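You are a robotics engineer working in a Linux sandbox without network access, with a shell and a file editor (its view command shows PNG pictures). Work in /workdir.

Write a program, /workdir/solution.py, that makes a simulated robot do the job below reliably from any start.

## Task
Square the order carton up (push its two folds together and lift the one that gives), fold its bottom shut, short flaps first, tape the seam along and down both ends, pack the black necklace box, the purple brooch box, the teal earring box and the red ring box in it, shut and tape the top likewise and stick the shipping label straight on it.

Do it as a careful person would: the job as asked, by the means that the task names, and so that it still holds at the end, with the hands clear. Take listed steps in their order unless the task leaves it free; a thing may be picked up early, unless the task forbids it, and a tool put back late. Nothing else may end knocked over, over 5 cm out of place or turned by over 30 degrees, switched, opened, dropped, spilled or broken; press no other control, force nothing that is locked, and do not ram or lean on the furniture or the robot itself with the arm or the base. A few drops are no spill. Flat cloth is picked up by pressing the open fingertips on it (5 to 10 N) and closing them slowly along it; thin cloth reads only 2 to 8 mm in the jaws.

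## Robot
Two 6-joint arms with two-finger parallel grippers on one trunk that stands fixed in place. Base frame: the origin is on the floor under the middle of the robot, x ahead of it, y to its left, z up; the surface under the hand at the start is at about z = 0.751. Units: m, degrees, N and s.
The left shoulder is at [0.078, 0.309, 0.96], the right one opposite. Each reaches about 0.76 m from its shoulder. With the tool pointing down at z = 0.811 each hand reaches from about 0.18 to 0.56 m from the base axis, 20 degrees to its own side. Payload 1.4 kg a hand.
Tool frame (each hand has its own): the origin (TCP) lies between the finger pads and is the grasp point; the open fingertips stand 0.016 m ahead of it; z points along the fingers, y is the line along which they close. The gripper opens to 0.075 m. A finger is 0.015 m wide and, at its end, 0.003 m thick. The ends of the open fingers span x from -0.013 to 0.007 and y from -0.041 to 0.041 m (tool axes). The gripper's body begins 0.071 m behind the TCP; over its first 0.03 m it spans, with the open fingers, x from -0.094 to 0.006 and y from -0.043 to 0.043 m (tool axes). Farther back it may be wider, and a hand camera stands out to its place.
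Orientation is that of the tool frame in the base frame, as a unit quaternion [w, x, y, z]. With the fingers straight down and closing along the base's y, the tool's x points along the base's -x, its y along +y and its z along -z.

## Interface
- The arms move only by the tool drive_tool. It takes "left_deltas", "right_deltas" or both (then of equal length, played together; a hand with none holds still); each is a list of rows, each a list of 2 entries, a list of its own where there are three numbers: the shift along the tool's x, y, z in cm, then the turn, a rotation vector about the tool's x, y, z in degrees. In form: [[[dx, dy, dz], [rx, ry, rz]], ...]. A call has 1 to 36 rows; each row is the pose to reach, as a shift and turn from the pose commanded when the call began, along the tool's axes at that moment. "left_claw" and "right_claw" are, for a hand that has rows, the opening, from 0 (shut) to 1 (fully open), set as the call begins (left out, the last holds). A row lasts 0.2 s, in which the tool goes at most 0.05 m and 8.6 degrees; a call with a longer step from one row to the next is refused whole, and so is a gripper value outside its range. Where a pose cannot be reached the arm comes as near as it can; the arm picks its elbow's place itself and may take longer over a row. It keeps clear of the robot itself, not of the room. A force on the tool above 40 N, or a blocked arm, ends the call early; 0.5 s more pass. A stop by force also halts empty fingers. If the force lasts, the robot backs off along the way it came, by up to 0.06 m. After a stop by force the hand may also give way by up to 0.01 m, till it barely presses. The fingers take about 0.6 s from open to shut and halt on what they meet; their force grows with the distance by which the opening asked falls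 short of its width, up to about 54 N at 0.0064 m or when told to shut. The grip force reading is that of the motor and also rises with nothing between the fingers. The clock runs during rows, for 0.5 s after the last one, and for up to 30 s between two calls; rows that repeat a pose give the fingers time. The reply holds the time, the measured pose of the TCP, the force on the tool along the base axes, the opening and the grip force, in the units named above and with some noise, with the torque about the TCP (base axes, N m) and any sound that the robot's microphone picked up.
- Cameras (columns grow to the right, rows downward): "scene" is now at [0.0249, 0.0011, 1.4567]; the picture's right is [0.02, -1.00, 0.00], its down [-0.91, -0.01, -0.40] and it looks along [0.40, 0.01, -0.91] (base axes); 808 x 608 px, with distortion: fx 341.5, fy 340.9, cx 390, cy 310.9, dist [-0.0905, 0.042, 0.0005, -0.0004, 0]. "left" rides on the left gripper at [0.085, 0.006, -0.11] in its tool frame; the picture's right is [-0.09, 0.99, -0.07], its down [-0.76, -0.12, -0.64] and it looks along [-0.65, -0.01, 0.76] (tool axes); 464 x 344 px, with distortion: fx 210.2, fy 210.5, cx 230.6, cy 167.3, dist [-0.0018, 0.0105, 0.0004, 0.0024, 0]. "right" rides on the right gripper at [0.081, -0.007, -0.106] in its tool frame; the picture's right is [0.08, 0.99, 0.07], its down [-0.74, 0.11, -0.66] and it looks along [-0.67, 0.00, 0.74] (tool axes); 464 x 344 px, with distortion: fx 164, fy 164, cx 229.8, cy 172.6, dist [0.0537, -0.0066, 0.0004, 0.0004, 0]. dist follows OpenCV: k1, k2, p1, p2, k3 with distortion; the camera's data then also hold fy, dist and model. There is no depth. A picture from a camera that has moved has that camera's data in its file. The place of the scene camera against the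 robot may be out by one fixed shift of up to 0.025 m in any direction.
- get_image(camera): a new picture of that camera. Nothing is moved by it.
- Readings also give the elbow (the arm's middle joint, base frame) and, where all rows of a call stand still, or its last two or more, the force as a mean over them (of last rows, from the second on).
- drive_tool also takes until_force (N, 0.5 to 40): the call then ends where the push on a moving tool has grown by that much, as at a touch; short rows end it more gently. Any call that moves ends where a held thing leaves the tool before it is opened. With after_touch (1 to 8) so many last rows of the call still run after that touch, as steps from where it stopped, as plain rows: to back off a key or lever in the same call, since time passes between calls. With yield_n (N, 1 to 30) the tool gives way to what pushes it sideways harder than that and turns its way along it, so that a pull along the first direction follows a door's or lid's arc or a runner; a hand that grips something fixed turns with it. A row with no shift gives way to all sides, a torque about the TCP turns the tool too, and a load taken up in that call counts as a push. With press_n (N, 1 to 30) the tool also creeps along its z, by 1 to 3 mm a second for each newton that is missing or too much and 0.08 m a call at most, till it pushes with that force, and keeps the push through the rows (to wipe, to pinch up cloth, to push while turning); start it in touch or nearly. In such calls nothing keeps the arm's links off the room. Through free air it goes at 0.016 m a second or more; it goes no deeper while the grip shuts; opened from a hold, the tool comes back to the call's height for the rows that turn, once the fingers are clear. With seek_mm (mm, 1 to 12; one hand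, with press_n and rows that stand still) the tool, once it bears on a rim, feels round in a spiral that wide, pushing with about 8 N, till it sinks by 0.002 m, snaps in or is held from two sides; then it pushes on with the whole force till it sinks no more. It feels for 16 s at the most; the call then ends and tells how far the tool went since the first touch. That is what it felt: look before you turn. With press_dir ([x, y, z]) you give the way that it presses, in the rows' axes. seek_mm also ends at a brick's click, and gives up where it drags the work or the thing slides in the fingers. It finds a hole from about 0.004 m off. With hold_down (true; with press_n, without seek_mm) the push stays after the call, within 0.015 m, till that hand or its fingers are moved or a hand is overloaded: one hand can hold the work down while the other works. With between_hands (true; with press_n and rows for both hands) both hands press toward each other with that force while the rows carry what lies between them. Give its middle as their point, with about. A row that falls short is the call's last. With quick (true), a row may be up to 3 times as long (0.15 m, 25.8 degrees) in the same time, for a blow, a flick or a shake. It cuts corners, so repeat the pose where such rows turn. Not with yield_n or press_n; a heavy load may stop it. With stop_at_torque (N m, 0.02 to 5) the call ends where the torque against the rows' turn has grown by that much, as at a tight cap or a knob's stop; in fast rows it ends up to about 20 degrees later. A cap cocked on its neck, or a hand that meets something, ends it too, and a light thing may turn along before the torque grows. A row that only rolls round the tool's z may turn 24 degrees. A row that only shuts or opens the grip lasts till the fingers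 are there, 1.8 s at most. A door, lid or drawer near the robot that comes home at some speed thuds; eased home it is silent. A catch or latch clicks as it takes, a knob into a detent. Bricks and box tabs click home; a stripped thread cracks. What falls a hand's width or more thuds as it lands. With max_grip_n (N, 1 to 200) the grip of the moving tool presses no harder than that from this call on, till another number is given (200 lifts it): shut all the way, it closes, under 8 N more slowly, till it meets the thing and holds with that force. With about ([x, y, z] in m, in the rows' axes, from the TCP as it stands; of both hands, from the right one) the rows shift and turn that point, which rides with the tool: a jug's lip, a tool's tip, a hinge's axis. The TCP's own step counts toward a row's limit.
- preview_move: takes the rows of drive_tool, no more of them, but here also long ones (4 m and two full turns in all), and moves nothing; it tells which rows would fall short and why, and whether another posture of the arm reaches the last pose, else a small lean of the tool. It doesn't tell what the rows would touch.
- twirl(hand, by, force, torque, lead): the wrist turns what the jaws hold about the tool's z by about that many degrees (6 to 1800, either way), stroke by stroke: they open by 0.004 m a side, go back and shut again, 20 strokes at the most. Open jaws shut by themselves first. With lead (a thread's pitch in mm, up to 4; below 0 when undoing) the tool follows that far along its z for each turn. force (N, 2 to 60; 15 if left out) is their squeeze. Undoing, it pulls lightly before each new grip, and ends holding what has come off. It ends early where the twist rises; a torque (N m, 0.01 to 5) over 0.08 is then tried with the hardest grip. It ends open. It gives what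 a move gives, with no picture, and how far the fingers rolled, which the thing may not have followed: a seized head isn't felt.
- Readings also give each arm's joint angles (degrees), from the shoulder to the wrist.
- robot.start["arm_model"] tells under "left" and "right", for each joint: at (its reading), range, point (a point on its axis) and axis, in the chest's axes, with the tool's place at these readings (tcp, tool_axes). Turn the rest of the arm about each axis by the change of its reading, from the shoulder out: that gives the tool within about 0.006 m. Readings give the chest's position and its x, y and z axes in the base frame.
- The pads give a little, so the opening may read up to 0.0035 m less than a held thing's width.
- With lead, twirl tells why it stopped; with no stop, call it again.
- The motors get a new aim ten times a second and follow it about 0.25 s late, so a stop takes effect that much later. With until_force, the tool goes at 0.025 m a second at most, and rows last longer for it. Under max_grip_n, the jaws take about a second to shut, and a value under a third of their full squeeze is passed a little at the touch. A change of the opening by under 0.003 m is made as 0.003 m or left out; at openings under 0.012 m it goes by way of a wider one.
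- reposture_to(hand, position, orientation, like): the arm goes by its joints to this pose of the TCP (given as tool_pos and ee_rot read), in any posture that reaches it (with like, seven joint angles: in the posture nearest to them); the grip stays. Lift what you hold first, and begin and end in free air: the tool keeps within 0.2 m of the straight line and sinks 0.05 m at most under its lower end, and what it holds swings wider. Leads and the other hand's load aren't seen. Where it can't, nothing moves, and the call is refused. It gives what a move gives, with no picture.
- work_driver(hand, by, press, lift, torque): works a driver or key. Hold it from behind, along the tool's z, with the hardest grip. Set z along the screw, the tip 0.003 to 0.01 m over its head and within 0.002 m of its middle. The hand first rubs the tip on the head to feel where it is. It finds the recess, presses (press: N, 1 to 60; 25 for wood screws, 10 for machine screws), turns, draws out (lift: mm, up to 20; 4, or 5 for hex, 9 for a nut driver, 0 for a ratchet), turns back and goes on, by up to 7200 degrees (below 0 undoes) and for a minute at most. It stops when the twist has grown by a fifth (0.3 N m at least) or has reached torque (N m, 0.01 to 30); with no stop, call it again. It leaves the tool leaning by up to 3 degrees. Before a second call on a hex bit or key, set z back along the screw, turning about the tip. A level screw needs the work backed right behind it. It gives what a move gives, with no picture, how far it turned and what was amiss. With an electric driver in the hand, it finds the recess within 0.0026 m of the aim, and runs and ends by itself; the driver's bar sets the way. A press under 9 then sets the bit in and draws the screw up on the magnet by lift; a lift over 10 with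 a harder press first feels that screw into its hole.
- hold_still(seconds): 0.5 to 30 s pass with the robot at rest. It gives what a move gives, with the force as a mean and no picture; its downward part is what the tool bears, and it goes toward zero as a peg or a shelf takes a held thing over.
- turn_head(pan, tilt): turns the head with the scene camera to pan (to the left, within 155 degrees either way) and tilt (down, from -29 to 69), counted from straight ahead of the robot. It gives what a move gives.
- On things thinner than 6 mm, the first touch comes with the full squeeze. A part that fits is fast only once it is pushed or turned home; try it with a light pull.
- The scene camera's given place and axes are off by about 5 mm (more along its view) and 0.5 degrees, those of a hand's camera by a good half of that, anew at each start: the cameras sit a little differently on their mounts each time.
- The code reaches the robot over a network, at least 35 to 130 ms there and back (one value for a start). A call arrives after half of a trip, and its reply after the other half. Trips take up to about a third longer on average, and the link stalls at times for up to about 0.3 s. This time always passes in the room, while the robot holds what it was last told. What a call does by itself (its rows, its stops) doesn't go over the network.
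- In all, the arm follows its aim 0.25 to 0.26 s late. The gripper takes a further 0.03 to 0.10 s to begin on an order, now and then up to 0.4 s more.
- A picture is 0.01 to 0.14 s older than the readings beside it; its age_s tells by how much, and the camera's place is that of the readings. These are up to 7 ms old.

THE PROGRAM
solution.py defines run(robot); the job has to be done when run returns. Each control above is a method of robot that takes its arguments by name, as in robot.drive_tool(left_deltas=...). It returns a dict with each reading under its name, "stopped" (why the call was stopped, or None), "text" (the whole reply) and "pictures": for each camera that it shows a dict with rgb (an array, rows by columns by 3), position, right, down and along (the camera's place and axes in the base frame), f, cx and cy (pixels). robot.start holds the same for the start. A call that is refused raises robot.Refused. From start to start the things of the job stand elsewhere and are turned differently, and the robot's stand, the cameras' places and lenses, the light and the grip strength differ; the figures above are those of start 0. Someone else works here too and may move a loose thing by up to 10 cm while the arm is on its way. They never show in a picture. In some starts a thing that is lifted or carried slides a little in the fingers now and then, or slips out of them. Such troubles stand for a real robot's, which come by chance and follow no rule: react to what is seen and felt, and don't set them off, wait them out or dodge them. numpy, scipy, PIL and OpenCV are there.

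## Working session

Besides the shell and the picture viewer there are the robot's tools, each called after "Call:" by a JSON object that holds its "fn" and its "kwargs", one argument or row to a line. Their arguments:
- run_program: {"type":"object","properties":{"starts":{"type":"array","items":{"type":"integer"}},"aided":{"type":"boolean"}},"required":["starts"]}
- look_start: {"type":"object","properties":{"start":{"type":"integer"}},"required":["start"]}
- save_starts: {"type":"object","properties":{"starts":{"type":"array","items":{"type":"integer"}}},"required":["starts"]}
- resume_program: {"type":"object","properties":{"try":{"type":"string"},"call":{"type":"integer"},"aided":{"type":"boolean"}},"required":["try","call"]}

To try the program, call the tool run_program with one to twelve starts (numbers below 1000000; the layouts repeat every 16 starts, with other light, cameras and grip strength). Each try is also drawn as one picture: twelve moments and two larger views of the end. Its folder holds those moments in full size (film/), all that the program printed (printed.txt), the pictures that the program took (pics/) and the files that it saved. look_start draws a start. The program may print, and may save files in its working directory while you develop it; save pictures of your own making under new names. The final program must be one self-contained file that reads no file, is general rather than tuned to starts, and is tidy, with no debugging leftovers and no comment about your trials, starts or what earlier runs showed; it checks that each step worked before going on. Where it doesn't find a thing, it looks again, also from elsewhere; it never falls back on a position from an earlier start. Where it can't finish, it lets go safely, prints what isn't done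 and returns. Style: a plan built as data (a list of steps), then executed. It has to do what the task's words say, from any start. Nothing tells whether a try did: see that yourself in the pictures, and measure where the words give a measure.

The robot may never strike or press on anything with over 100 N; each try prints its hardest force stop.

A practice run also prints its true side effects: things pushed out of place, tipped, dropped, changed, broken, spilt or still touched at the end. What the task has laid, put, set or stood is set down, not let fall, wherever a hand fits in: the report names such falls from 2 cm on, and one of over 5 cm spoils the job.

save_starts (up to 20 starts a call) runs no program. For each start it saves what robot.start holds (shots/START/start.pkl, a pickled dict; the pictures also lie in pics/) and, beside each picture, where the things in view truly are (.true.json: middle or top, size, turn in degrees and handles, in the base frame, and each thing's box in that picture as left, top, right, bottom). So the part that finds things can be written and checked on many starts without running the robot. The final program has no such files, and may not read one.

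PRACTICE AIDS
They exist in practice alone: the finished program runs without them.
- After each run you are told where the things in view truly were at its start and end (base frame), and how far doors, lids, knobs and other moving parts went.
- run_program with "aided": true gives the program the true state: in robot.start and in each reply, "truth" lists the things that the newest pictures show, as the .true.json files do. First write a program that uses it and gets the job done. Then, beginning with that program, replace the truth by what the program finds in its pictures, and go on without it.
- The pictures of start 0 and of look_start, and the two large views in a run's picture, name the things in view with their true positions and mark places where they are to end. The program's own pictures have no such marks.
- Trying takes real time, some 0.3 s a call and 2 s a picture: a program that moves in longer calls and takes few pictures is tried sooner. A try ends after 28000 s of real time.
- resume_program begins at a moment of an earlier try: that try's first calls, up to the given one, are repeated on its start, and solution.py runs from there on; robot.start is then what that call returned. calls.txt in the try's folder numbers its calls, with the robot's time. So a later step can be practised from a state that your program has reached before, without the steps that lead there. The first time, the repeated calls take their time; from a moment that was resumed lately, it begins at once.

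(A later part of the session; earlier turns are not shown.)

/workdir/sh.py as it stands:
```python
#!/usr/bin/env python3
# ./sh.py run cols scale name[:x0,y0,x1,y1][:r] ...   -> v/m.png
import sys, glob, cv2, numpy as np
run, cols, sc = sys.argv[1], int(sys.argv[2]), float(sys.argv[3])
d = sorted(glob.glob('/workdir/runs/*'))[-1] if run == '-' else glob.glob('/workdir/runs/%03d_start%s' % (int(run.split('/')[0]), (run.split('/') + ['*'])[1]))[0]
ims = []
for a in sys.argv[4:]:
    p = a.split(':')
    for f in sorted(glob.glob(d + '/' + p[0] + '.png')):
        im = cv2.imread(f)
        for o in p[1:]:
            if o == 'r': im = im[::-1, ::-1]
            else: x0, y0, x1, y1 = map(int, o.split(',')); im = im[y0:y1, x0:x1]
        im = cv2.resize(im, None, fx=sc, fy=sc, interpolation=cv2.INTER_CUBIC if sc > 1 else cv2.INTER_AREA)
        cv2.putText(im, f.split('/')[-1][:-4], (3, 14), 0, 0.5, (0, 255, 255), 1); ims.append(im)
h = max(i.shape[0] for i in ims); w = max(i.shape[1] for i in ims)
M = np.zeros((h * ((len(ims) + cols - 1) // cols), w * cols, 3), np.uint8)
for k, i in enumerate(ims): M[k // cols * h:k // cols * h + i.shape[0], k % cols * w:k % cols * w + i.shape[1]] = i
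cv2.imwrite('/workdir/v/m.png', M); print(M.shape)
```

```bash
cd /workdir && cat dev/see.py dev/job.py dev/main.py
```

```text
# ---------------------------------------------------------------- looking

EYE = np.array([0.083, 0, -0.108])


def look_down_on(job, hand, spot):
    """A hand's picture of a spot from above."""
    arm, blocks = job.arm[hand], job.room.blocks()

    def cost(q):
        p, R = pose = arm.true_pose(q, 0)
        sight = spot - p - R @ EYE
        return (2 * job.room.squeeze({hand: pose}, FULL_GAP, blocks, 0.04) + np.sum((sight / 0.1 + 3.3 * Z) ** 2)
                + np.sum(((unit(sight) @ R - turn(Y, -18) @ Z) / 0.15) ** 2))

    job.go(hand, arm.true_pose(tune(cost, arm.USUAL, [35, 20, 25, 30, 25, 50], 12, 40)[0], 0), FULL_GAP)
    job.rig.grip({hand: arm.claw})
    view = job.look(hand)
    job.park(hand)
    return view


def see(job, name, find, enough, near, camera="scene"):
    """Find a thing with a camera; failing that, with the free hands out of the way, and then with their cameras."""
    def views():
        yield job.look(camera)
        for hand in free:
            job.park(hand)
        yield job.look()
        for hand in free:
            with suppress(Trouble):
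                yield look_down_on(job, hand, near * LEVEL + job.room.level * Z)

    free = [h for h in HANDS[::1 if near[1] > 0 else -1] if h not in job.room.carried and not job.arm[h].push.any()]
    for view in views():
        score, thing = find(view)
        note_seen(job, name, score, thing, view)
        if score > enough:
            return thing
    raise Trouble(f"the {name} is not to be seen")


def see_carton(job):
    """The carton as it should be by now; failing that, as it was last seen."""
    def find(view):
        found = find_carton(view, job.carton, job.tints)
        return found if found[0] > 0.5 and not job.troubles else best([found, find_carton(view, job.things["carton"], job.tints)])

    job.expect(job.note("carton", see(job, "carton", find, 0.42, job.carton.p)))
    follow_the_rest(job)
    return job.carton


def follow_the_rest(job):
    """Keep track of the boxes and the gun as far as the last picture shows them."""
    floor = job.room.level * Z
    for name, thing in job.things.items():
        if name in BOXES and name in job.room.things:
            score, box = find_box(job.view, name, thing.size, thing.p * LEVEL + floor, 0.11)
            if score > 2 and np.linalg.norm(box.p - thing.p) > 0.01:
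                note_seen(job, name, score, box, job.view, True)
                job.note(name, box)
    if "gun" in job.room.things:
        score, gun = find_gun(job.view, job.things["gun"].p * LEVEL + floor, 0.11)
        if score > 0.85 and np.linalg.norm(gun.p - job.things["gun"].p) > 0.01:
            note_seen(job, "tape gun", score, gun, job.view, True)
            note_gun(job, gun)


def check_unmoved(job):
    """With the hands near it, the carton should still be where it was."""
    there, carton = find_carton(job.look(), job.carton, job.tints)
    here, _ = fit_edges(job.view, job.carton.shifted, [0.002, 0.002, 1, 1] + [0.5] * 4, (2, 2))
    note_seen(job, "carton", there, carton, job.view, 'here %.2f gulf %.0f' % (here, 1000 * gulf(carton.place, job.carton.place)))
    check(gulf(carton.place, job.carton.place) < 0.01 or there < here + 0.06, "the carton has been moved")


def note_gun(job, gun):
    """If the gun has been moved while it lay on the table, the place where it belongs has moved with it."""
    home, last = job.gun_home, job.things.get("gun")
    if home is None:
        job.gun_home, job.gun_colours = gun, gun_colours(job.view, gun)
    elif "gun" not in job.fallen and np.linalg.norm(gun.p - last.p) > 0.03:
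        job.gun_home = Gun(home.p + gun.p - last.p, gun.R @ last.R.T @ home.R)
    return job.note("gun", gun)


def see_gun(job, camera="scene"):
    def find(view):
        if "gun" not in job.fallen or camera in HANDS:
            return find_gun(view, near * LEVEL + floor, reach)
        score, gun = find_fallen_gun(view, near * LEVEL + floor, reach, job.gun_colours, job.carton.blocks())
        return score + 0.2, gun

    near, reach = (job.things["gun"].p, 0.16) if "gun" in job.room.things else (WORK - 0.42 * Y, 0.32)
    floor = job.room.level * Z
    return note_gun(job, see(job, "tape gun", find, 0.75, near, camera))


def see_box(job, name, camera="scene"):
    """A box near where it was; failing that, on any face and anywhere but among the machines."""
    def find(view):
        score, found = find_box(view, name, size, near, reach)
        if score < 1.8:
            score, found = best(find_box(view, name, BOXES[name] @ order, WORK + floor, 0.4) for order in np.array([[X, Y, Z], [X, Z, Y]]))
        back, feeder = (distances(found.p[None], np.array(job.room.things[machine]))[0] for machine in ("back", "feeder"))
        return score * (back > 0.075 and feeder > 0.012), found

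    box, floor = job.things.get(name), job.room.level * Z
    near, size, reach = (box.p - box.size[2] / 2 * Z, box.size, 0.12) if box else (WORK + 0.1 * Y + floor, BOXES[name], 0.3)
    return job.note(name, see(job, name, find, 1.7, near, camera))


def see_label(job):
    near = WORK + [0.12, 0.06, job.room.level + FEEDER[2]]
    label = job.note("label", see(job, "label", lambda view: find_label(view, near, 0.28, range(-54, 55, 6)), 1.8, near))
    job.note("feeder", Block(label.p + label.R @ [0.026, 0, -FEEDER[2] / 2], label.R, FEEDER))
    return label


def check_gun_held(job):
    check(job.arm["right"].gap > 0.015, "the tape gun is not in the hand")


def see_held_gun(job):
    """The gun's place in the right hand's axes; where the picture is not clear, as it was before."""
    check_gun_held(job)
    view = job.rig.look("right")
    p, R = view.tool

    def model(x):
        S = R @ GUN_GRASP[1].T
        return Gun(p + S @ (x[:3] - GUN_GRASP[0]), S @ turn(Y, x[3]))

    def fit(z):
        shifts = np.outer(np.arange(-0.018, 0.019, 0.002), X) + z * Z
        x = np.r_[shifts[hub_contrast(view, model(np.zeros(4)), shifts).argmax()], 0]
        return fit_hub(view, model, x, np.array([0.01, 0.004, 0.015, 6]), (0.006, 0.004, 0.003))

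    gun, miss = min(map(fit, (-0.03, -0.015, -0.005, 0.005, 0.015)), key=lambda found: found[1])
    log('  held', np.round(1000 * ((gun.p - p) @ R @ GUN_GRASP[1].T + GUN_GRASP[0]), 1), rotvec(GUN_GRASP[1] @ R.T @ gun.R), '%.3f mm' % (1000 * miss), '%.2f' % hub_contrast(view, gun)[0])
    if miss < 0.00015:
        job.held = Gun((gun.p - p) @ R, R.T @ gun.R)
    return job.held


def see_held_label(job, way):
    """The label in the left hand, which should point a certain way."""
    p, R = job.arm["left"].pose
    for _ in range(2):
        share, label = find_held_label(job.rig.look("scene"), p + R @ TIP, way)
        note_seen(job, "label", share, label, job.view, 'droop %.0f' % math.degrees(math.asin(-label.R[2, 0])))
        if share > 0.3:
            return label
    raise Trouble("the label is not in the hand")


def look_around(job):
    """Learn the arms' and cameras' errors, and find the table and all things on it."""
    views, points = survey(job.rig)
    job.room = room = Room(job.rig, table_height(points))
    room.things["back"] = [backdrop(points)]
    job.expect(job.note("carton", see(job, "flat carton", lambda view: find_flat_carton(view, room.level), 0.42, WORK - 0.2 * Y)))
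    job.tints = tints(views[-1], job.carton)
    see_label(job)
    see_gun(job)
    for name in BOXES:
        see_box(job, name)
    job.park()


def knows_all_things(job):
    return all(name in job.things for name in BOXES)


def look_again(job):
    if knows_all_things(job):
        see_carton(job)
        see_gun(job)


# ---------------------------------------------------------------- the job's state and common moves

DOWN = frame(-Z, x=-X)
PARK = {"left": np.array([25.0, 0, 95, 70, 0, 0]), "right": np.array([-45.0, 0, 95, 70, 0, 0])}
LIFT = np.array([0.0, -9, 0, 9, 0, 0])

# The carton's places (x, y, yaw) at which the arms have reach to spare, the best one first.
FOR_SQUARING = 0.395, -0.165, -96
FOR_THE_BOTTOM = np.array(list(product((0.42, 0.405, 0.435, 0.45, 0.462, 0.472), (-0.195, -0.175, -0.215, -0.235), [-47])))
FOR_THE_TOP = np.array(list(product((0.458, 0.44, 0.47, 0.482), (-0.205, -0.18, -0.225), [-48])))
FOR_PACKING = np.array([[0.078, -0.32, swing - 83] + turn(Z, swing) @ (0.337 * X) for swing in sorted(range(-12, 25, 2), key=abs)])


def bearing(v):
    return math.degrees(math.atan2(v[1], v[0]))


def other_hand(hand):
    return HANDS[1 - HANDS.index(hand)]


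def raised(pose, by):
    return pose[0] + by * Z, pose[1]


def backed(pose, by):
    return pose[0] - by * pose[1][:, 2], pose[1]


def leaning(way, pitch):
    """Axes of a hand that points down and, by some degrees, along a level direction."""
    return turn(cross(way, Z), pitch) @ frame(-Z, x=-way)


def touch(point, toward, R, gap=0.0):
    """The pose in which the fingertips' foremost corner in a direction lies at a point."""
    n = np.tanh(8 * toward @ R)
    return point - R @ [0.0075 * n[0] - 0.0005, (gap / 2 + 0.003) * n[1], TIP[2]], R


class Job:
    """The robot, what it knows of the room, and the moves that all steps share."""

    def __init__(self, robot):
        self.rig = Rig(robot)
        self.arm = self.rig.arm
        self.room = Room(self.rig, 0.75)
        self.view = self.tints = self.carton = self.gun_home = self.gun_colours = self.held = self.hold = None
        self.things, self.troubles, self.fallen, self.strip_unfinished = {}, [], set(), False

    def move(self, goals, **options):
        """Straight moves, given as poses by hand or as a list of such."""
        if isinstance(goals, list):
            goals = {h: [g[h] for g in goals] for h in goals[0]}
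        push = {h: self.arm[h].push for h in goals}
        stopped = self.rig.line(goals, **options)
        if stopped and "left the tool" in stopped and not any(len(self.room.load[h]) for h in goals):
            push.update(options.get("push", {}))
            goals, push = ({h: v[-1] if isinstance(v, list) else v for h, v in by_hand.items()} for by_hand in (goals, push))
            stopped = self.rig.line(goals, **{**options, "push": push})
        check(not stopped, f"a move was stopped ({stopped})")

    def go(self, hand, goal, gap=None):
        self.room.go(hand, goal, None if gap is None else gap / FULL_GAP)

    def jaws(self, hands, gap, **options):
        self.rig.grip({h: gap / FULL_GAP for h in ([hands] if isinstance(hands, str) else hands)}, **options)

    def pinch(self, *hands):
        self.jaws(hands, 0)
        check(all(self.arm[h].gap > 0.001 for h in hands), "a flap is not between the fingers")

    def bear(self, **forces):
        """Change what the hands push with, where they are."""
        self.move({h: self.arm[h].aim for h in forces}, rest=2, push=forces)

    def is_parked(self, hand):
        return np.abs(self.arm[hand].want - PARK[hand]).max() < 3

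    def park(self, *hands):
        for hand in hands or HANDS:
            if not self.is_parked(hand):
                self.go(hand, PARK[hand])

    def look(self, camera="scene"):
        """A picture in which the arms are left out."""
        self.view = self.rig.look(camera)
        self.view.cover(np.vstack([self.room.balls(hand, arm.bent) for hand, arm in self.arm.items()]))
        return self.view

    def heard(self, sound):
        return sound in self.rig.reply["text"].partition("heard")[2].partition("\n")[0]

    def expect(self, carton):
        self.carton = carton
        self.room.things["carton"] = carton.blocks()
        return carton

    def note(self, name, thing):
        self.things[name] = thing
        self.room.things[name] = thing.blocks()
        return thing

    def crowding(self, thing, name="carton", want=0.03):
        """How near a thing would come to the others: 0 with room to spare, 4 in touch."""
        shell = filled(thing.blocks(), 0.04)
        return 4 * max(0, 1 - self.room.space(np.vstack([shell, shell + (thing.p - shell) * LEVEL / 2]), name).min() / want) ** 2


# ---------------------------------------------------------------- the plan

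# Each step is a list of actions, which pass over what is done already, and the test that it has worked.
Step = namedtuple("Step", "what actions worked")
TAPING = [partial(right_gun, until=is_gun_handy), fold_long_flaps, take_gun, tape_seam, put_gun_back]
PLAN = [
    Step("find the things", [look_around], knows_all_things),
    Step("square the carton up", [make_room, place_flat_carton, open_carton, stand_carton_up, square_carton], is_square),
    Step("shut and tape its bottom",
         [partial(fold_short_flaps, usual=TUCKING), partial(place_carton, places=FOR_THE_BOTTOM), *TAPING], is_taped),
    Step("turn it over", [turn_carton_over], is_turned_over),
    *(Step(f"pack the {name}",
           [partial(place_carton, places=FOR_PACKING), partial(take_out_fallen_box, name=name), partial(pack_box, name=name)],
           partial(is_packed, name=name)) for name in BOXES),
    Step("shut and tape its top",
         [partial(place_carton, places=FOR_THE_TOP), partial(fold_short_flaps, usual=BENDING), trap_short_flaps, *TAPING], is_taped),
    Step("stick the shipping label on it", [take_label, stick_label], is_labelled),
    Step("leave the tape gun as it lay", [look_again, partial(right_gun, until=is_gun_home)], is_gun_home),
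]
TRIES = 5


def let_go(job):
    """After trouble: take the hands off everything and set down what they still hold."""
    room, mishaps = job.room, (Trouble, job.rig.robot.Refused)
    job.rig.take(job.rig.robot.hold_still(seconds=0.5))
    for hand in ("right", "left"):
        arm = job.arm[hand]
        if arm.gap < 0.008 and room.carried.get(hand, "label") != "label":
            job.fallen.add(room.carried[hand])
            room.drop(hand)
        if job.is_parked(hand):
            continue
        with suppress(*mishaps):
            job.bear(**{hand: NONE})
            if hand not in room.carried:
                job.jaws(hand, arm.gap + 0.015, max_grip_n=200)
        with suppress(*mishaps):
            arm.at, up = TIP, raised(arm.aim, 0.05)
            job.rig.swing({hand: up if arm.margin(up) > 0 else arm.want + LIFT}, step=0.02)
    for hand, name in list(room.carried.items()):
        if name == "gun":
            put_gun_back(job)
        elif name in BOXES:
            set_box_down(job, hand)
    with suppress(*mishaps):
        job.park("right")
    job.park()


def attempt(job, step):
    """Do a step. After trouble, let go, look how things stand and go on from there."""
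    job.troubles = []
    while len(job.troubles) < TRIES:
        try:
            if job.troubles:
                let_go(job)
                look_again(job)
                if step.worked(job):
                    return True
            for action in step.actions:
                action(job)
            check(step.worked(job), "the pictures do not show it done")
            return True
        except (Trouble, job.rig.robot.Refused) as trouble:
            job.troubles.append(str(trouble))
    return False


def run(robot):
    job = Job(robot)
    for k, step in enumerate(PLAN):
        if not attempt(job, step):
            with suppress(Trouble, robot.Refused):
                let_go(job)
            print(f"Given up, because {job.troubles[-1]}. Not done: {'; '.join(later.what for later in PLAN[k:])}.")
            return
    print("The order is packed, taped and labelled.")
```

```bash
cd /workdir && cat lq; ./lq 91/78 "8 6" 70 190; grep -n "held" runs/091_start78/log.txt | cut -c1-200
```

```text
#!/bin/sh
# compact log
./lg "$1" "$2" ${3:-60} ${4:-260} | grep -v "^PIC [0-9]*[slr]$" | sed 's/ g0\.0//g; s/ t=[0-9]*//; s/ t90//; s/ label\[[^ ]* y[-0-9]* t0//'
>> 8 6 tape_seam
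PIC 459r gun[0.542,-0.578,0.828] y25 t1
 held [ 0.5 -0.4 0.6] [ 0. -0.418 0. ] 0.023 mm 0.97
#460 r[418 -603 832] e[-2 -1 -2] f[0 0 1] g21.9 gun[0.43,-0.557,0.835] y54 t17
#461 r[425 -495 991] e[-1 1 -3] f[-1 0 1] g21.8 gun[0.439,-0.51,0.952] y-39
#462 r[588 -333 1008] e[1 1 16] f[1 0 -2] g21.8 gun[0.603,-0.362,0.912] y-110 t73
#463 l[415 -184 869] e[-2 -4 4] f[0 0 -21] g40.2 gun[0.602,-0.362,0.912] y-110 t73
 held [-5.5 -1. 3.9] [ 0. -4.467 0. ] 0.056 mm 0.24
#465 r[584 -330 1011] e[4 0 24] f[0 0 -3] g21.8 gun[0.606,-0.356,0.915] y-97 t78
 roller s -154 c 11 z -19 tilt 81 F [ 0.1 0.1 -2.9]
#466 r[572 -319 1010] e[7 -2 23] f[0 1 -5] g21.8 gun[0.596,-0.345,0.915] y-94 t78
 roller s -140 c 12 z -20 tilt 81 F [ 0.1 0.8 -4.8]
#467 r[565 -304 1011] e[0 13 25] f[-1 0 -6] g21.8 gun[0.585,-0.324,0.913] y-105 t79
 roller s -112 c 20 z -17 tilt 85 F [ 1.1 -0.5 -5.9]
#468 r[565 -304 1011] e[0 13 26] f[-3 2 -6] g21.8 gun[0.584,-0.323,0.913] y-104 t79
 roller s -112 c 21 z -18 tilt 85 F [ 3.6 -0.6 -6. ]
#469 r[563 -303 1011] e[-2 14 17] f[-4 1 -1] g21.8 gun[0.582,-0.325,0.913] y-104 t78
 roller s -111 c 16 z -18 tilt 85 F [ 4. -2.2 -0.7]
#470 r[564 -309 1024] e[-1 9 4] f[-4 2 1] g21.8 gun[0.579,-0.331,0.926] y-111 t76
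 roller s -112 c 7 z -4 tilt 86 F [ 4.1 -1.6 1.4]
TROUBLE tape_seam no tape runs off the gun [2409, 2387] lay(UP_THE_FIRST_END)
>> 8 - let_go
#473 r[564 -314 1022] e[-1 3 1] f[0 -1 1] g21.8 gun[0.578,-0.336,0.924] y-114 t75
#474 r[567 -315 1068] e[1 3 -3] f[-1 -1 0] g21.8 gun[0.581,-0.337,0.97] y-114 t75
#475 l[426 -189 875] e[9 -9 11] f[-3 4 1] g40.2 ftf=81 gun[0.58,-0.336,0.971] y-115 t75 ktf=82
#476 l[425 -191 876] e[8 -11 11] f[-4 4 1] g55.2 ftf=79 ktf=79 ltf=89 rtf=89
#477 l[418 -177 910] e[0 3 -4] f[-2 2 3] g55.2 ftf=53 ktf=53
 held [-24.3 -3.1 -8.5] [ 0. 13.719 -0. ] 0.203 mm 0.26
#479 r[513 -612 844] e[1 -4 -1] f[-1 1 2] g21.9 C[0.33,-0.16,0.805] y112 ftf=54 gun[0.604,-0.561,0.808] y21 t10
#480 r[528 -614 808] e[16 -7 29] f[1 0 -8] g21.8 gun[0.625,-0.562,0.789] y21 t4
#481 r[527 -613 800] e[15 -6 25] f[1 0 -7] g21.8 ftf=53 gun[0.624,-0.562,0.785] y20 t1
#482 r[516 -614 774] e[3 -6 -1] f[1 0 -2] g44.8 ftf=54 gun[0.624,-0.562,0.785] y20 t0
#483 r[513 -611 847] e[1 -4 2] f[1 0 -1] g44.8
#484 l[321 421 1019] e[1 0 0] f[0 0 0] g55.2
#485 r[264 -507 1014] e[-1 -3 -2] f[0 0 1] g44.8 ftf=53
 SEE tape gun s 0.90 [651 -538] y22 A ERR [-4 3 -1] 2.0
>> 8 - look_again
 SEE carton s 0.69 [396 -130] y-68 sk92 [48 90 57 90] ERR [2 -1 -1] -0.1 sk-0 [-5 1 4 1]
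 SEE tape gun s 0.91 [651 -538] y22 A ERR [-4 3 -1] 2.0
>> 8 - is_taped
 SEE carton s 0.69 [396 -130] y-68 sk92 [48 90 57 90] ERR [2 -1 -1] -0.0 sk-0 [-5 1 4 1]
 NO
>> 8 0 place_carton
 SEE carton s 0.69 [396 -130] y-68 sk92 [48 90 57 90] ERR [2 -1 -1] -0.0 sk-0 [-5 1 4 1]
#491 l[500 -86 824] e[7 -2 -2] f[1 -2 0]
#492 r[297 -173 824] e[1 -2 -4] f[-9 -2 10]
 SEE carton s 0.70 [396 -131] y-68 sk93 [48 90 54 90] ERR [2 -2 -1] 0.1 sk0 [-5 1 1 1] here 0.69 gulf 1
#494 l[477 -93 825] e[1 -1 -1] f[1 -1 0] r[314 -165 824] e[-1 -1 -3] f[-5 -1 6]
#495 l[473 -96 824] e[-2 -3 -1] f[-3 -1 0] r[315 -164 825] e[0 0 -2] f[0 0 5] C[0.331,-0.16,0.805] y112
#496 l[525 -144 824] e[-6 -2 -2] f[-2 -3 0] r[403 -261 826] e[-3 3 -1] f[2 2 0] C[0.417,-0.255,0.805] y133
#497 l[530 -143 824] e[-1 -1 -2] f[0 0 0] r[401 -264 825] e[-4 1 -2] f[2 0 -2]
#498 l[544 -129 822] e[-2 0 -4] f[0 1 0] r[388 -278 824] e[-3 0 -3] f[-2 -1 2]
#499 l[321 421 1016] e[1 0 -3] f[-1 0 2]
#500 r[263 -504 1018] e[-2 0 2] f[0 0 0]
 SEE carton s 0.72 [467 -203] y-47 sk93 [51 90 54 90] ERR [1 -1 -1] 0.1 sk-0 [-2 1 1 1]
>> 8 1 fold_short_flaps
>> 8 2 trap_short_flaps
>> 8 3 right_gun
 nudge [4 30 18] 0.0
#502 r[534 -645 848] e[2 -1 1] f[3 -2 -6]
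183:  held [-3.5 -0.4  1. ] [-0.    -1.218  0.   ] 0.032 mm 0.97
189:  held [-3.7 -0.   0.8] [ 0.    -0.944 -0.   ] 0.027 mm 0.97
203:  held [-3.9  0.7  0.8] [ 0.    -0.909  0.   ] 0.026 mm 0.96
218:  held [-3.9  0.6  0.8] [ 0.    -0.835  0.   ] 0.031 mm 0.96
223:  held [-3.9  0.6  0.7] [ 0.    -0.799 -0.   ] 0.033 mm 0.89
247:  held [-3.6 -0.1  1. ] [-0.    -1.091 -0.   ] 0.027 mm 0.90
533:#380 t=641 l[432 -136 898] e[11 10 -34] f[-16 16 17] g27.8 stopped in row 4 (left hand): the held thing left the tool; the commanded pose is now the measured one C[0.416,-0.281,0.805] y137 t90 ktf
648:  held [ 0.5 -0.4  0.6] [ 0.    -0.418  0.   ] 0.023 mm 0.97
654:  held [-5.5 -1.   3.9] [ 0.    -4.467  0.   ] 0.056 mm 0.24
676:  held [-24.3  -3.1  -8.5] [ 0.    13.719 -0.   ] 0.203 mm 0.26
844:  held [ 4.1 -0.1 -0.8] [ 0.     0.692 -0.   ] 0.033 mm 0.97
850:  held [ 4.   0.  -0.8] [-0.     0.726  0.   ] 0.028 mm 0.98
864:  held [ 4.   0.9 -0.6] [-0.     0.337 -0.   ] 0.031 mm 0.98
879:  held [ 3.9  0.6 -0.8] [ 0.     0.916 -0.   ] 0.027 mm 0.97
884:  held [ 4.   0.5 -0.6] [-0.     0.589  0.   ] 0.027 mm 0.90
906:  held [ 3.8 -0.2 -1. ] [0.   1.44 0.  ] 0.029 mm 0.91
```

```bash
cd /workdir && cat dev/rig.py
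```

```text
class Trouble(Exception):
    """A step cannot go on."""


def check(fine, otherwise):
    if not fine:
        raise Trouble(otherwise)


def blend(a, b, s):
    return a[0] + s * (b[0] - a[0]), from_rotvec(s * rotvec(b[1] @ a[1].T)) @ a[1]


def apart(a, b):
    return np.linalg.norm(a[0] - b[0]), math.degrees(math.acos(min(1, (np.sum(a[1] * b[1]) - 1) / 2)))


class Arm:
    """One arm: its readings, what they mean in the room, and what to command to get somewhere.

    The joints have zero errors, sag and play (so the tool is not where it is read), and they
    stick (so the reading trails the command). Both are taken out here.
    """

    USUAL = np.array([0.0, 10, 95, 75, 0, 0])
    SAG = np.array([0.0, 0.045, 0.04, 0.5, 0.45, 0.0])
    PLAY = np.array([0.14, 0.03, 0.03, 0.03, 0.05, 0.05])
    STICK = np.array([0.24, 0.2, 0.21, 0.33, 0.36, 0.42])
    STICK_PER_NM = np.array([0.03, 0.066, 0.07, 0.15, 0.25, 0.2])
    GIVE = np.degrees(1 / np.array([80.0, 80, 80, 10, 10, 10]))
    WRIST_TORQUE = 3.6

    def __init__(self, hand, start):
        self.hand = hand
        self.kin = Kinematics(hand)
        self.zero, self.shift = np.zeros(6), np.zeros(3)
        self.stick = np.ones(6)
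        self.way = np.zeros(6)
        self.push, self.at = np.zeros(3), TIP
        self.weight, self.weight_at = 0.0, TIP
        self.read(start)
        model = start.get("arm_model")
        self.want = self.kin.from_reading(model[hand]["at"]) if model else self.q
        self.sent = self.kin.pose(self.want)
        self.claw = self.gap / FULL_GAP

    def read(self, reply):
        h = self.hand
        self.q = self.kin.from_reading(reply[h + "_joint angles"])
        self.force = np.array(reply.get(h + "_mean force", reply[h + "_wrist_force"]), float)
        self.gap = reply[h + "_finger_gap"]

    def set_errors(self, zero, shift):
        """The joints' zero errors, and by how much the tool is misplaced in the usual posture."""
        self.zero = zero
        self.shift = shift + self.kin.pose(self.USUAL)[0] - self.kin.pose(self.USUAL + zero)[0]

    def true_pose(self, q, way):
        p, R = self.kin.pose(q + self.zero + self.SAG * self.kin.weight(q) - self.PLAY * way)
        return p + self.shift, R

    @property
    def pose(self):
        """Where the tool is."""
        return self.true_pose(self.bent, self.way)

    @property
    def bent(self):
        return self.q - self.SAG * self.strain(self.q, self.push)

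    def strain(self, q, push):
        """Joint torques that bear the load and make the point `at` of the tool exert a force."""
        return self.levers(q, self.at) @ push + self.levers(q, self.weight_at)[:, 2] * self.weight

    def levers(self, q, point):
        p, R = self.kin.pose(q + self.zero)
        return self.kin.jacobian(q + self.zero, p + R @ point)[:3].T

    @property
    def felt(self):
        """The force that the point `at` exerts, judged by how far the joints give."""
        lag = self.lag(self.q)
        torque = (self.kin.joints(*self.sent) - self.q - 0.7 * self.way * lag) / self.GIVE - self.strain(self.q, np.zeros(3))
        trust = self.GIVE / lag
        return np.linalg.lstsq(self.levers(self.q, self.at) * trust[:, None], torque * trust, rcond=None)[0]

    @property
    def aim(self):
        """Where the tool was told to be."""
        return self.true_pose(self.want, 0)

    def joints(self, pose):
        """The reading at which the tool truly has this pose."""
        q = self.kin.joints(pose[0] - self.shift, pose[1])
        if q[2] < self.kin.BEND:
            raise Trouble(f"the {self.hand} arm is too short for a move")
        return q - self.zero - self.SAG * self.kin.weight(q)

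    def margin(self, pose):
        return self.kin.margin(pose[0] - self.shift, pose[1], self.zero)

    def lag(self, q):
        return self.stick * (self.STICK + self.STICK_PER_NM * np.abs(self.kin.weight(q) - self.strain(q, self.push)))

    def ahead(self, q, push):
        """The joint angles to command so that the soft joints come to q while the tool pushes."""
        return q + (self.GIVE + self.SAG) * self.strain(q, push)

    def commands(self, path, pushes=None):
        """Poses to command so that the readings follow a path of joint angles while the tool pushes."""
        poses = []
        for q, push in zip(path, pushes or [self.push] * len(path)):
            self.push = push / max(1, np.abs(self.strain(q, push)[3:]).max() / self.WRIST_TORQUE)
            self.way = np.clip(self.way + (q - self.want) / 0.08, -1, 1)
            self.want = q
            lead = self.ahead(q, self.push) + self.way * (self.lag(q) + self.PLAY)
            check(np.maximum(self.kin.LOW - q, q - self.kin.HIGH).max() < 4, f"a joint of the {self.hand} arm would pass its end")
            poses.append(self.kin.pose(np.clip(lead, self.kin.LOW + 0.3, self.kin.HIGH - 0.3)))
        return poses


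class Rig:
    """Moves of both arms, given as true poses in the base frame."""

    def __init__(self, robot):
        self.robot = robot
        self.arm = {h: Arm(h, robot.start) for h in HANDS}
        self.mount = {c: np.zeros(6) for c in ("scene",) + HANDS}
        self.reply = robot.start
        self.seat = {h: self.camera_seat(h, robot.start) for h in HANDS if h in robot.start.get("pictures", ())}

    @staticmethod
    def camera_seat(hand, start):
        """The tool's pose in the axes of its camera."""
        view, axes = View(start["pictures"][hand]), Rot.from_quat(np.roll(start[hand + "_ee_rot"], -1)).as_matrix()
        return (start[hand + "_tool_pos"] - view.p) @ view.R, view.R.T @ axes

    def take(self, reply):
        self.reply = reply
        for arm in self.arm.values():
            arm.read(reply)
        return reply

    def send(self, poses, claws, **options):
        """One call of drive_tool. Returns why it was stopped, or None."""
        for h, path in poses.items():
            p0, R0 = self.arm[h].sent
            options[h + "_deltas"] = [[(100 * R0.T @ (p - p0)).tolist(), rotvec(R0.T @ R).tolist()] for p, R in path]
            if h in claws:
                options[h + "_claw"] = self.arm[h].claw = float(np.clip(claws[h], 0, 1))
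            if any(d > 0.049 or a > 8.5 for d, a in map(apart, [(p0, R0)] + path, path)):
                options["quick"] = True
        reply = self.take(self.robot.drive_tool(**options))
        for h, path in poses.items():
            self.arm[h].sent = path[-1]
        after_call(self, options, reply)
        stopped = reply["stopped"] or ("out of reach" in reply["text"] and "out of reach") or None
        if stopped:
            for h in HANDS:
                self.regain(h)
        return stopped

    def regain(self, hand):
        """After a stop the commanded pose is unknown: command the present one afresh."""
        arm = self.arm[hand]
        arm.want, arm.way, arm.push = arm.q, np.zeros(6), np.zeros(3)
        arm.sent = arm.kin.pose(arm.q)
        with suppress(self.robot.Refused):
            self.take(self.robot.reposture_to(hand=hand, position=arm.sent[0].tolist(), orientation=to_quat(arm.sent[1]),
                                              like=list(self.reply[hand + "_joint angles"])))
            after_call(self, {hand + "_deltas": 0}, self.reply)

    def play(self, paths, claws=None, push=None, **options):
        """Follow lists of joint angles, one per row."""
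        n = max(len(path) for path in paths.values())
        before = {h: (self.arm[h].want, self.arm[h].way, self.arm[h].push) for h in paths}
        try:
            poses = {h: self.arm[h].commands(list(path) + [path[-1]] * (n - len(path)), (push or {}).get(h)) for h, path in paths.items()}
        except Trouble:
            for h, state in before.items():
                self.arm[h].want, self.arm[h].way, self.arm[h].push = state
            raise
        for i in range(0, n, 36):
            stopped = self.send({h: path[i:i + 36] for h, path in poses.items()}, {} if i else claws or {}, **options)
            if stopped:
                return stopped
        return None

    def line(self, goals, step=0.025, claws=None, rest=0, spin=7.5, push=None, **options):
        """Straight moves through lists of poses; the hands pass their k-th poses together.

        push gives the force that a hand exerts at each pose, or at the last one.
        """
        goals = {h: g if isinstance(g, list) else [g] for h, g in goals.items()}
        legs = max(len(g) for g in goals.values())
        goals = {h: [self.arm[h].aim] + g + g[-1:] * (legs - len(g)) for h, g in goals.items()}
        rows = [max(1, *(math.ceil(max(d / step, a / spin) - 0.05) for d, a in (apart(*g[k:k + 2]) for g in goals.values())))
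                for k in range(legs)]
        marks = [(k, (i + 1) / n) for k, n in enumerate(rows) for i in range(n)] + [(legs - 1, 1.0)] * rest
        paths = {h: [self.arm[h].joints(blend(g[k], g[k + 1], s)) for k, s in marks] for h, g in goals.items()}
        pushes = {}
        for h, force in (push or {}).items():
            if isinstance(force, list):
                force = [self.arm[h].push] + force
                pushes[h] = [force[k] + s * (force[k + 1] - force[k]) for k, s in marks]
            else:
                pushes[h] = list(np.linspace(self.arm[h].push, force, len(marks) + 1)[1:])
        return self.play(paths, claws, pushes, **options)

    def swing(self, goals, claws=None, step=0.05, spin=16):
        """Moves through free air that are straight in the joints; goals are poses or joint angles."""
        goals = {h: g if isinstance(g, list) else [g] for h, g in goals.items()}
        paths = {h: [self.arm[h].want] for h in goals}
        for k in range(max(len(g) for g in goals.values())):
            to = {h: g[min(k, len(g) - 1)] for h, g in goals.items()}
            to = {h: self.arm[h].joints(g) if isinstance(g, tuple) else g for h, g in to.items()}
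            n = 1
            for h in goals:
                poses = [self.arm[h].kin.pose(q) for q in np.linspace(paths[h][-1], to[h], 7)]
                n = max(n, *(math.ceil(6 * max(d / step, a / spin)) for d, a in map(apart, poses, poses[1:])))
            for h in goals:
                paths[h] += list(np.linspace(paths[h][-1], to[h], n + 1)[1:])
        return self.play({h: path[1:] for h, path in paths.items()}, claws)

    def settle(self, *hands, within=0.0012, tries=2):
        """In free air, take out what sticking joints have left of the last move."""
        for _ in range(tries):
            poses = {}
            for h in hands:
                arm = self.arm[h]
                miss = arm.want + arm.PLAY * arm.way - arm.q
                if np.linalg.norm(arm.kin.pose(arm.q + miss)[0] - arm.kin.pose(arm.q)[0]) > within:
                    lag, lead = arm.lag(arm.q), arm.kin.joints(*arm.sent) - arm.q
                    moving = np.abs(miss) > 0.08
                    way = np.sign(miss)
                    lead = np.where(moving, miss + np.where(lead * way > 0.6 * lag, lead, 0.85 * way * lag), lead)
                    poses[h] = [arm.kin.pose(np.clip(arm.q + np.clip(lead, -2.5, 2.5), arm.kin.LOW + 0.3, arm.kin.HIGH - 0.3))]
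            if not poses or self.send(poses, {}):
                return

    def grip(self, claws, rows=1, **options):
        return self.send({h: [self.arm[h].sent] * rows for h in claws}, claws, **options)

    def look(self, camera):
        """A picture, with the camera's place put right."""
        reply = self.robot.get_image(camera=camera)
        view = View(reply["pictures"][camera])
        view.camera = camera
        if camera in HANDS:
            arm, (p, R) = self.arm[camera], self.seat[camera]
            arm.q = arm.kin.joints(view.p + view.R @ p, view.R @ R)
            view.reading = arm.q, arm.bent, arm.way
        self.correct(view)
        after_look(self, view, reply)
        return view

    def correct(self, view):
        p, R = view.given
        slip = self.mount[view.camera]
        p, R = p + R @ slip[:3], R @ from_rotvec(slip[3:])
        if view.camera in HANDS:
            arm, (q, bent, way) = self.arm[view.camera], view.reading
            (p0, R0), (p1, R1) = arm.kin.pose(q), arm.true_pose(bent, way)
            p, R = p1 + R1 @ R0.T @ (p - p0), R1 @ R0.T @ R
            view.tool = p1, R1
        view.p, view.R = p, R
```

```bash
cd /workdir && ls runs/091_start78/ | head -100 | tr '\n' ' '; sed -n 640,660p runs/091_start78/log.txt | cut -c1-300; ./sh.py 091/78 3 1 '459r*' '464r*' '47[1-8]r*' 2>&1 | tail -2
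```

```text
004l.pkl 004l.png 005r.pkl 005r.png 008l.pkl 008l.png 009r.pkl 009r.png 012l.pkl 012l.png 013r.pkl 013r.png 016l.pkl 016l.png 017r.pkl 017r.png 020l.pkl 020l.png 021r.pkl 021r.png 024l.pkl 024l.png 025r.pkl 025r.png 028l.pkl 028l.png 029r.pkl 029r.png 032l.pkl 032l.png 033r.pkl 033r.png 036l.pkl 036l.png 037r.pkl 037r.png 039s.pkl 039s.png 040s.pkl 040s.png 041s.pkl 041s.png 042s.pkl 042s.png 043s.pkl 043s.png 044s.pkl 044s.png 045s.pkl 045s.png 046s.pkl 046s.png 051s.pkl 051s.png 065s.pkl 065s.png 067s.pkl 067s.png 075s.pkl 075s.png 078s.pkl 078s.png 087s.pkl 087s.png 090s.pkl 090s.png 102s.pkl 102s.png 103s.pkl 103s.png 105s.pkl 105s.png 112s.pkl 112s.png 115s.pkl 115s.png 134s.pkl 134s.png 136r.pkl 136r.png 143r.pkl 143r.png 148r.pkl 148r.png 155r.pkl 155r.png 164r.pkl 164r.png 167r.pkl 167r.png 179r.pkl 179r.png 188s.pkl 188s.png 189s.pkl 189s.png 192s.pkl 192s.png 208s.pkl 208s.png #454 t=772 r[505 -610 791] e[-2 -1 -2] f[1 0 0] g21.9  gun[0.54,-0.576,0.785] y25 t0
#455 t=773 r[506 -610 792] e[-2 -2 -1] f[1 0 0] g35.8  
#456 t=774 r[506 -611 777] e[-2 -3 4] f[1 0 -1] g35.8  gun[0.54,-0.576,0.785] y25 t1
#457 t=776 r[506 -611 777] e[-1 -3 4] f[1 0 -1] g21.9  gun[0.542,-0.577,0.786] y24 t1
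#458 t=777 r[507 -612 819] e[0 -4 1] f[0 1 0] g21.9  gun[0.543,-0.578,0.828] y25 t1
CHECKPOINT take_gun 0.3 s 458
>> 8 6 tape_seam
PIC 459r gun[0.542,-0.578,0.828] y25 t1
  held [ 0.5 -0.4  0.6] [ 0.    -0.418  0.   ] 0.023 mm 0.97
#460 t=779 r[418 -603 832] e[-2 -1 -2] f[0 0 1] g21.9  gun[0.43,-0.557,0.835] y54 t17
#461 t=784 r[425 -495 991] e[-1 1 -3] f[-1 0 1] g21.8  gun[0.439,-0.51,0.952] y-39 t90
#462 t=786 r[588 -333 1008] e[1 1 16] f[1 0 -2] g21.8  gun[0.603,-0.362,0.912] y-110 t73
#463 t=787 l[415 -184 869] e[-2 -4 4] f[0 0 -21] g40.2  gun[0.602,-0.362,0.912] y-110 t73
PIC 464r 
  held [-5.5 -1.   3.9] [ 0.    -4.467  0.   ] 0.056 mm 0.24
#465 t=788 r[584 -330 1011] e[4 0 24] f[0 0 -3] g21.8  gun[0.606,-0.356,0.915] y-97 t78
   roller s -154 c 11 z -19 tilt 81 F [ 0.1  0.1 -2.9]
#466 t=789 r[572 -319 1010] e[7 -2 23] f[0 1 -5] g21.8  gun[0.596,-0.345,0.915] y-94 t78
   roller s -140 c 12 z -20 tilt 81 F [ 0.1  0.8 -4.8]
#467 t=790 r[565 -304 1011] e[0 13 25] f[-1 0 -6] g21.8  gun[0.585,-0.324,0.913] y-105 t79
   roller s -112 c 20 z -17 tilt 85 F [ 1.1 -0.5 -5.9]
(344, 1392, 3)
```

View /workdir/v/m.png

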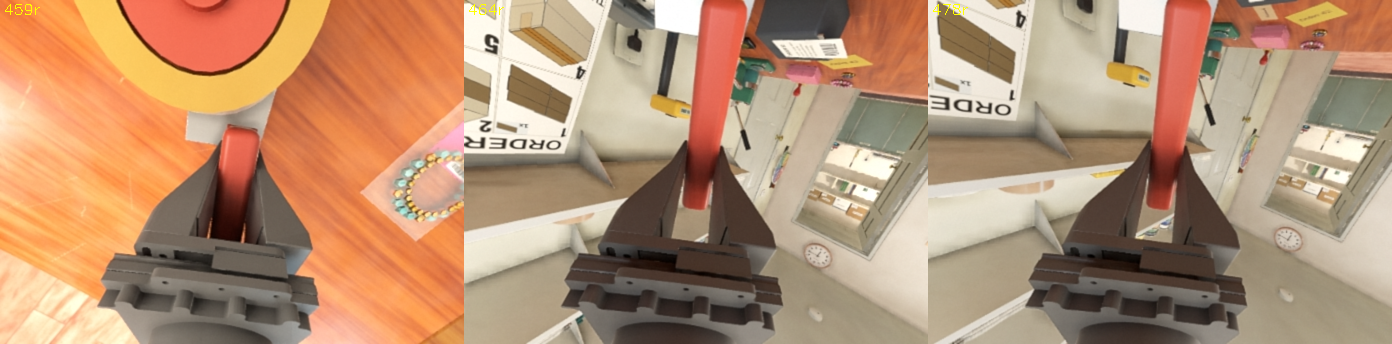

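```bash
cd /workdir && sed -n 590,640p runs/091_start78/log.txt | cut -c1-260; grep -n "#46[0-3]\|^46[0-3]" runs/091_start78/calls.txt | cut -c1-300; ls runs/091_start78/film
```

```text
#415 t=703 l[422 -131 939] e[-4 -1 -2] f[5 -4 -2] g33.4  
PIC 416s 
  SEE carton s 0.61 [463 -212] y-48 sk94 [1 84 27 93] ERR [0 -1 -1] 0.5 sk1 [1 5 0 5] here 0.61 gulf 1
#417 t=705 l[440 -115 899] e[-1 2 -2] f[3 -3 -2] g33.4  
#418 t=706 l[441 -115 899] e[-1 1 -3] f[1 0 0] g2.1  C[0.413,-0.264,0.805] y132 t90 ktf=28
#419 t=709 r[421 -167 943] e[-1 1 -2] f[0 0 1] g0.0  
#420 t=711 l[460 -99 905] e[-2 0 -2] f[0 0 0] g2.1 r[431 -172 857] e[2 0 0] f[0 0 -2] g0.0  C[0.412,-0.263,0.805] y131 t90 ftf=0 ktf=2.1 ltf=94 rtf=98
#421 t=713 r[431 -173 856] e[2 0 -1] f[0 0 -1] g0.0  ltf=96 rtf=99
#422 t=714 l[437 -119 897] e[0 1 0] f[-1 1 -3] g2.1  C[0.412,-0.265,0.805] y132 t90 ktf=34 rtf=100
#423 t=716 r[421 -168 947] e[0 0 2] f[1 1 -1] g0.0  C[0.416,-0.264,0.805] y133 t90 ktf=35 ltf=82 rtf=88
#424 t=719 r[263 -504 1016] e[-2 1 -1] f[0 0 1] g0.0  C[0.415,-0.264,0.805] y133 t90
#425 t=721 l[424 -131 879] e[1 2 1] f[0 0 -4] g2.1  ktf=61 ltf=86 rtf=89
#426 t=722 l[424 -130 876] e[0 2 -2] f[0 0 -4] g28.3  ktf=53 ltf=85
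#427 t=725 l[426 -149 886] e[12 2 22] f[2 -5 -11] g29.1  C[0.417,-0.275,0.805] y133 t90 ktf=61 ltf=86
#428 t=727 l[419 -147 932] e[1 1 -1] f[0 0 0] g28.2  C[0.415,-0.278,0.805] y135 t90 ktf=30 ltf=80 rtf=88
#429 t=731 l[319 422 1018] e[-1 1 -1] f[0 0 1] g28.2  
PIC 430s 
  SEE carton s 0.60 [461 -224] y-45 sk94 [1 84 30 93] ERR [0 -1 -1] 0.3 sk1 [1 4 0 5] 
CHECKPOINT trap_short_flaps 4.1 s 430
>> 8 3 right_gun
CHECKPOINT right_gun 0.0 s 430
>> 8 4 fold_long_flaps
#431 t=737 l[521 -136 902] e[-1 3 -3] f[0 -1 -1] g55.0  
#432 t=739 r[379 -301 876] e[-1 1 -2] f[0 0 1] g0.0  
PIC 433s 
  SEE carton s 0.61 [462 -224] y-45 sk94 [1 84 30 93] ERR [0 -1 -1] 0.3 sk1 [1 4 0 5] here 0.62 gulf 0
#434 t=741 l[509 -150 889] e[2 3 -2] f[1 -2 -2] g55.0 r[396 -284 870] e[-1 1 -1] f[1 0 0] g0.0  C[0.414,-0.279,0.805] y135 t90
#435 t=742 l[503 -158 879] e[4 4 0] f[-1 -3 -4] g55.0 r[397 -284 870] e[-1 1 -1] f[1 1 0] g0.0  ktf=46 ltf=84 rtf=89
#436 t=744 l[484 -168 854] e[-10 -1 3] f[1 -3 -9] g55.7 r[397 -284 869] e[-1 0 -1] f[1 1 0] g0.0  ktf=90 ltf=90 rtf=90
#437 t=746 l[484 -168 853] e[-7 3 3] f[3 -4 -10] g55.7 r[394 -287 916] e[-1 1 -2] f[-1 -1 1] g0.0  
#438 t=748 l[483 -169 854] e[-7 2 3] f[0 -6 -10] g55.5 r[407 -274 914] e[0 0 -1] f[3 3 -1] g0.0  ftf=14
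#439 t=749 l[482 -170 854] e[-8 1 3] f[0 -5 -10] g55.7 r[415 -267 907] e[0 -2 -1] f[4 4 -2] g0.0  ftf=28
#440 t=750 l[482 -169 853] e[-8 2 3] f[0 -5 -10] g55.7 r[424 -258 898] e[1 -1 -1] f[3 4 -3] g0.0  ftf=45
#441 t=751 l[483 -169 854] e[-7 2 3] f[0 -5 -10] g55.7 r[430 -252 887] e[0 -2 -3] f[3 3 -4] g0.0  ftf=61
#442 t=752 l[483 -169 853] e[-7 2 3] f[1 -5 -10] g55.7 r[434 -248 876] e[1 -1 0] f[2 3 -5] g0.0  ftf=76
#443 t=753 l[483 -169 853] e[-7 2 3] f[1 -5 -10] g55.7 r[435 -247 865] e[1 1 1] f[0 2 -5] g0.0  ftf=89
#444 t=755 l[496 -162 912] e[-2 0 -1] f[0 1 0] g55.0 r[435 -248 863] e[1 -1 0] f[0 0 -8] g0.0  ftf=90 ktf=53
#445 t=758 l[428 -168 901] e[0 1 -1] f[0 0 0] g40.2  
#446 t=760 l[419 -182 871] e[1 -2 6] f[1 -1 -6] g40.2  ktf=89
#447 t=761 l[417 -184 871] e[0 -4 6] f[0 0 -15] g40.2 r[435 -248 863] e[1 -1 0] f[0 0 0] g0.0  ktf=90
#448 t=763 r[390 -295 915] e[3 0 1] f[0 -1 1] g0.0  
#449 t=765 r[266 -505 1019] e[1 0 2] f[0 0 0] g0.0  
PIC 450s 
  SEE carton s 0.48 [458 -227] y-43 sk92 [90 90 90 90] ERR [-2 -3 -1] 2.6 sk-1 [0 0 0 0] 
CHECKPOINT fold_long_flaps 2.8 s 450
>> 8 5 take_gun
#451 t=769 r[507 -610 843] e[-1 -2 -1] f[1 0 0] g59.8  
PIC 452r 
  SEE tape gun r 0.97 [566 -554] y26 A ERR [-3 -1 -1] 1.0 
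#453 t=770 r[506 -610 794] e[-2 -1 1] f[1 0 -1] g59.8  
#454 t=772 r[505 -610 791] e[-2 -1 -2] f[1 0 0] g21.9  gun[0.54,-0.576,0.785] y25 t0
460:460 779.0 s drive_tool
461:461 783.6 s drive_tool
462:462 786.2 s drive_tool
463:463 787.4 s drive_tool
00_0s.png
01_278s.png
02_570s.png
03_681s.png
04_820s.png
05_869s.png
06_932s.png
07_955s.png
08_1067s.png
09_1085s.png
10_1129s.png
11_1148s.png
```

```bash
cd /workdir && ls runs/091_start78 | grep -v "png\|pkl"; tail -5 runs/091_start78/printed.txt | cut -c1-300; sed -n 183,192p runs/091_start78/log.txt | cut -c1-200; grep -n "class Gun" -A48 dev/*.py | grep "^dev/\(room\|cam\|sight_things\|kin\)" | cut -d- -f3- | head -70
```

```text
calls.txt
ck102.pk
ck112.pk
ck134.pk
ck142.pk
ck178.pk
ck188.pk
ck208.pk
ck218.pk
ck248.pk
ck260.pk
ck283.pk
ck286.pk
ck313.pk
ck316.pk
ck339.pk
ck351.pk
ck366.pk
ck385.pk
ck414.pk
ck430.pk
ck450.pk
ck458.pk
ck48.pk
ck501.pk
ck505.pk
ck530.pk
ck555.pk
ck570.pk
ck578.pk
ck613.pk
ck623.pk
ck633.pk
ck65.pk
ck653.pk
ck656.pk
ck660.pk
ck75.pk
ck87.pk
film
log.txt
pics
printed.txt
solution.py
TROUBLE 8 fold_long_flaps a long flap has got away #520
NO 8 is_taped
TROUBLE 8 fold_long_flaps a long flap has got away #545
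NO 8 is_taped
ALL DONE
  held [-3.5 -0.4  1. ] [-0.    -1.218  0.   ] 0.032 mm 0.97
#144 t=223 r[491 -576 834] e[0 -1 -1] f[0 0 1] g21.9  gun[0.505,-0.533,0.836] y50 t17
#145 t=228 r[502 -474 991] e[-1 -2 -4] f[0 0 1] g21.8  gun[0.515,-0.491,0.956] y-43 t90
#146 t=230 r[586 -316 1056] e[-2 3 -3] f[-1 -1 1] g21.8  gun[0.599,-0.329,1.023] y-42 t90
#147 t=231 l[432 -157 939] e[-2 -2 4] f[1 0 -19] g40.2  
PIC 148r 
  held [-3.7 -0.   0.8] [ 0.    -0.944 -0.   ] 0.027 mm 0.97
#149 t=232 r[580 -309 1058] e[-1 2 -1] f[0 0 1] g21.8  gun[0.593,-0.326,1.024] y-43 t90
   roller s -138 c -0 z -43 tilt 85 F [ 0.1 -0.6  0.9]
#150 t=233 r[568 -298 1058] e[-1 -1 -2] f[0 0 0] g21.8  gun[0.581,-0.315,1.024] y-45 t90
dev/room.py:320:class Gun:
    """The tape gun. Its origin is the middle of the roll; x runs from the handle to the nose, z to the hub."""

    ROLLER, TEETH, HANDLE = np.array([0.1025, -0.0585, 0]), np.array([0.093, -0.033, 0]), np.array([-0.125, -0.025, 0])
    HUB, GROOVE, RADIUS, HEIGHT = np.array([0, 0, 0.025]), 0.035, 0.056, 0.058
    RESTS = [np.eye(3), turn(X, 180)] + [turn(X, 90) @ turn(Z, spin) for spin in (7, 158, -126)]

    def __init__(self, p, R):
        self.p, self.R = p, R

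    def shifted(self, x):
        return Gun(self.p + [x[0], x[1], 0], turn(Z, x[2]) @ self.R)

    def at(self, local):
        return self.p + local @ self.R.T

    def handle(self):
        return Block(self.at(self.HANDLE), self.R, [0.127, 0.02, 0.031])

    def blocks(self):
        return np.array([block(self.at(self.HANDLE), self.R, [0.135, 0.024, 0.04]),
                         block(self.at([0.072, -0.035, 0]), self.R @ turn(Z, -38), [0.1, 0.034, 0.058])]
                        + [block(self.p, self.R @ turn(Z, a), [0.105, 0.052, 0.058]) for a in (0, 45, 90, 135)])


def resting_gun(spot, R):
    """The gun with the middle of its roll over a spot of the table."""
    return Gun(spot + (Gun.HEIGHT / 2 * abs(R[2, 2]) + Gun.RADIUS * np.hypot(*R[:2, 2])) * Z, R)
```

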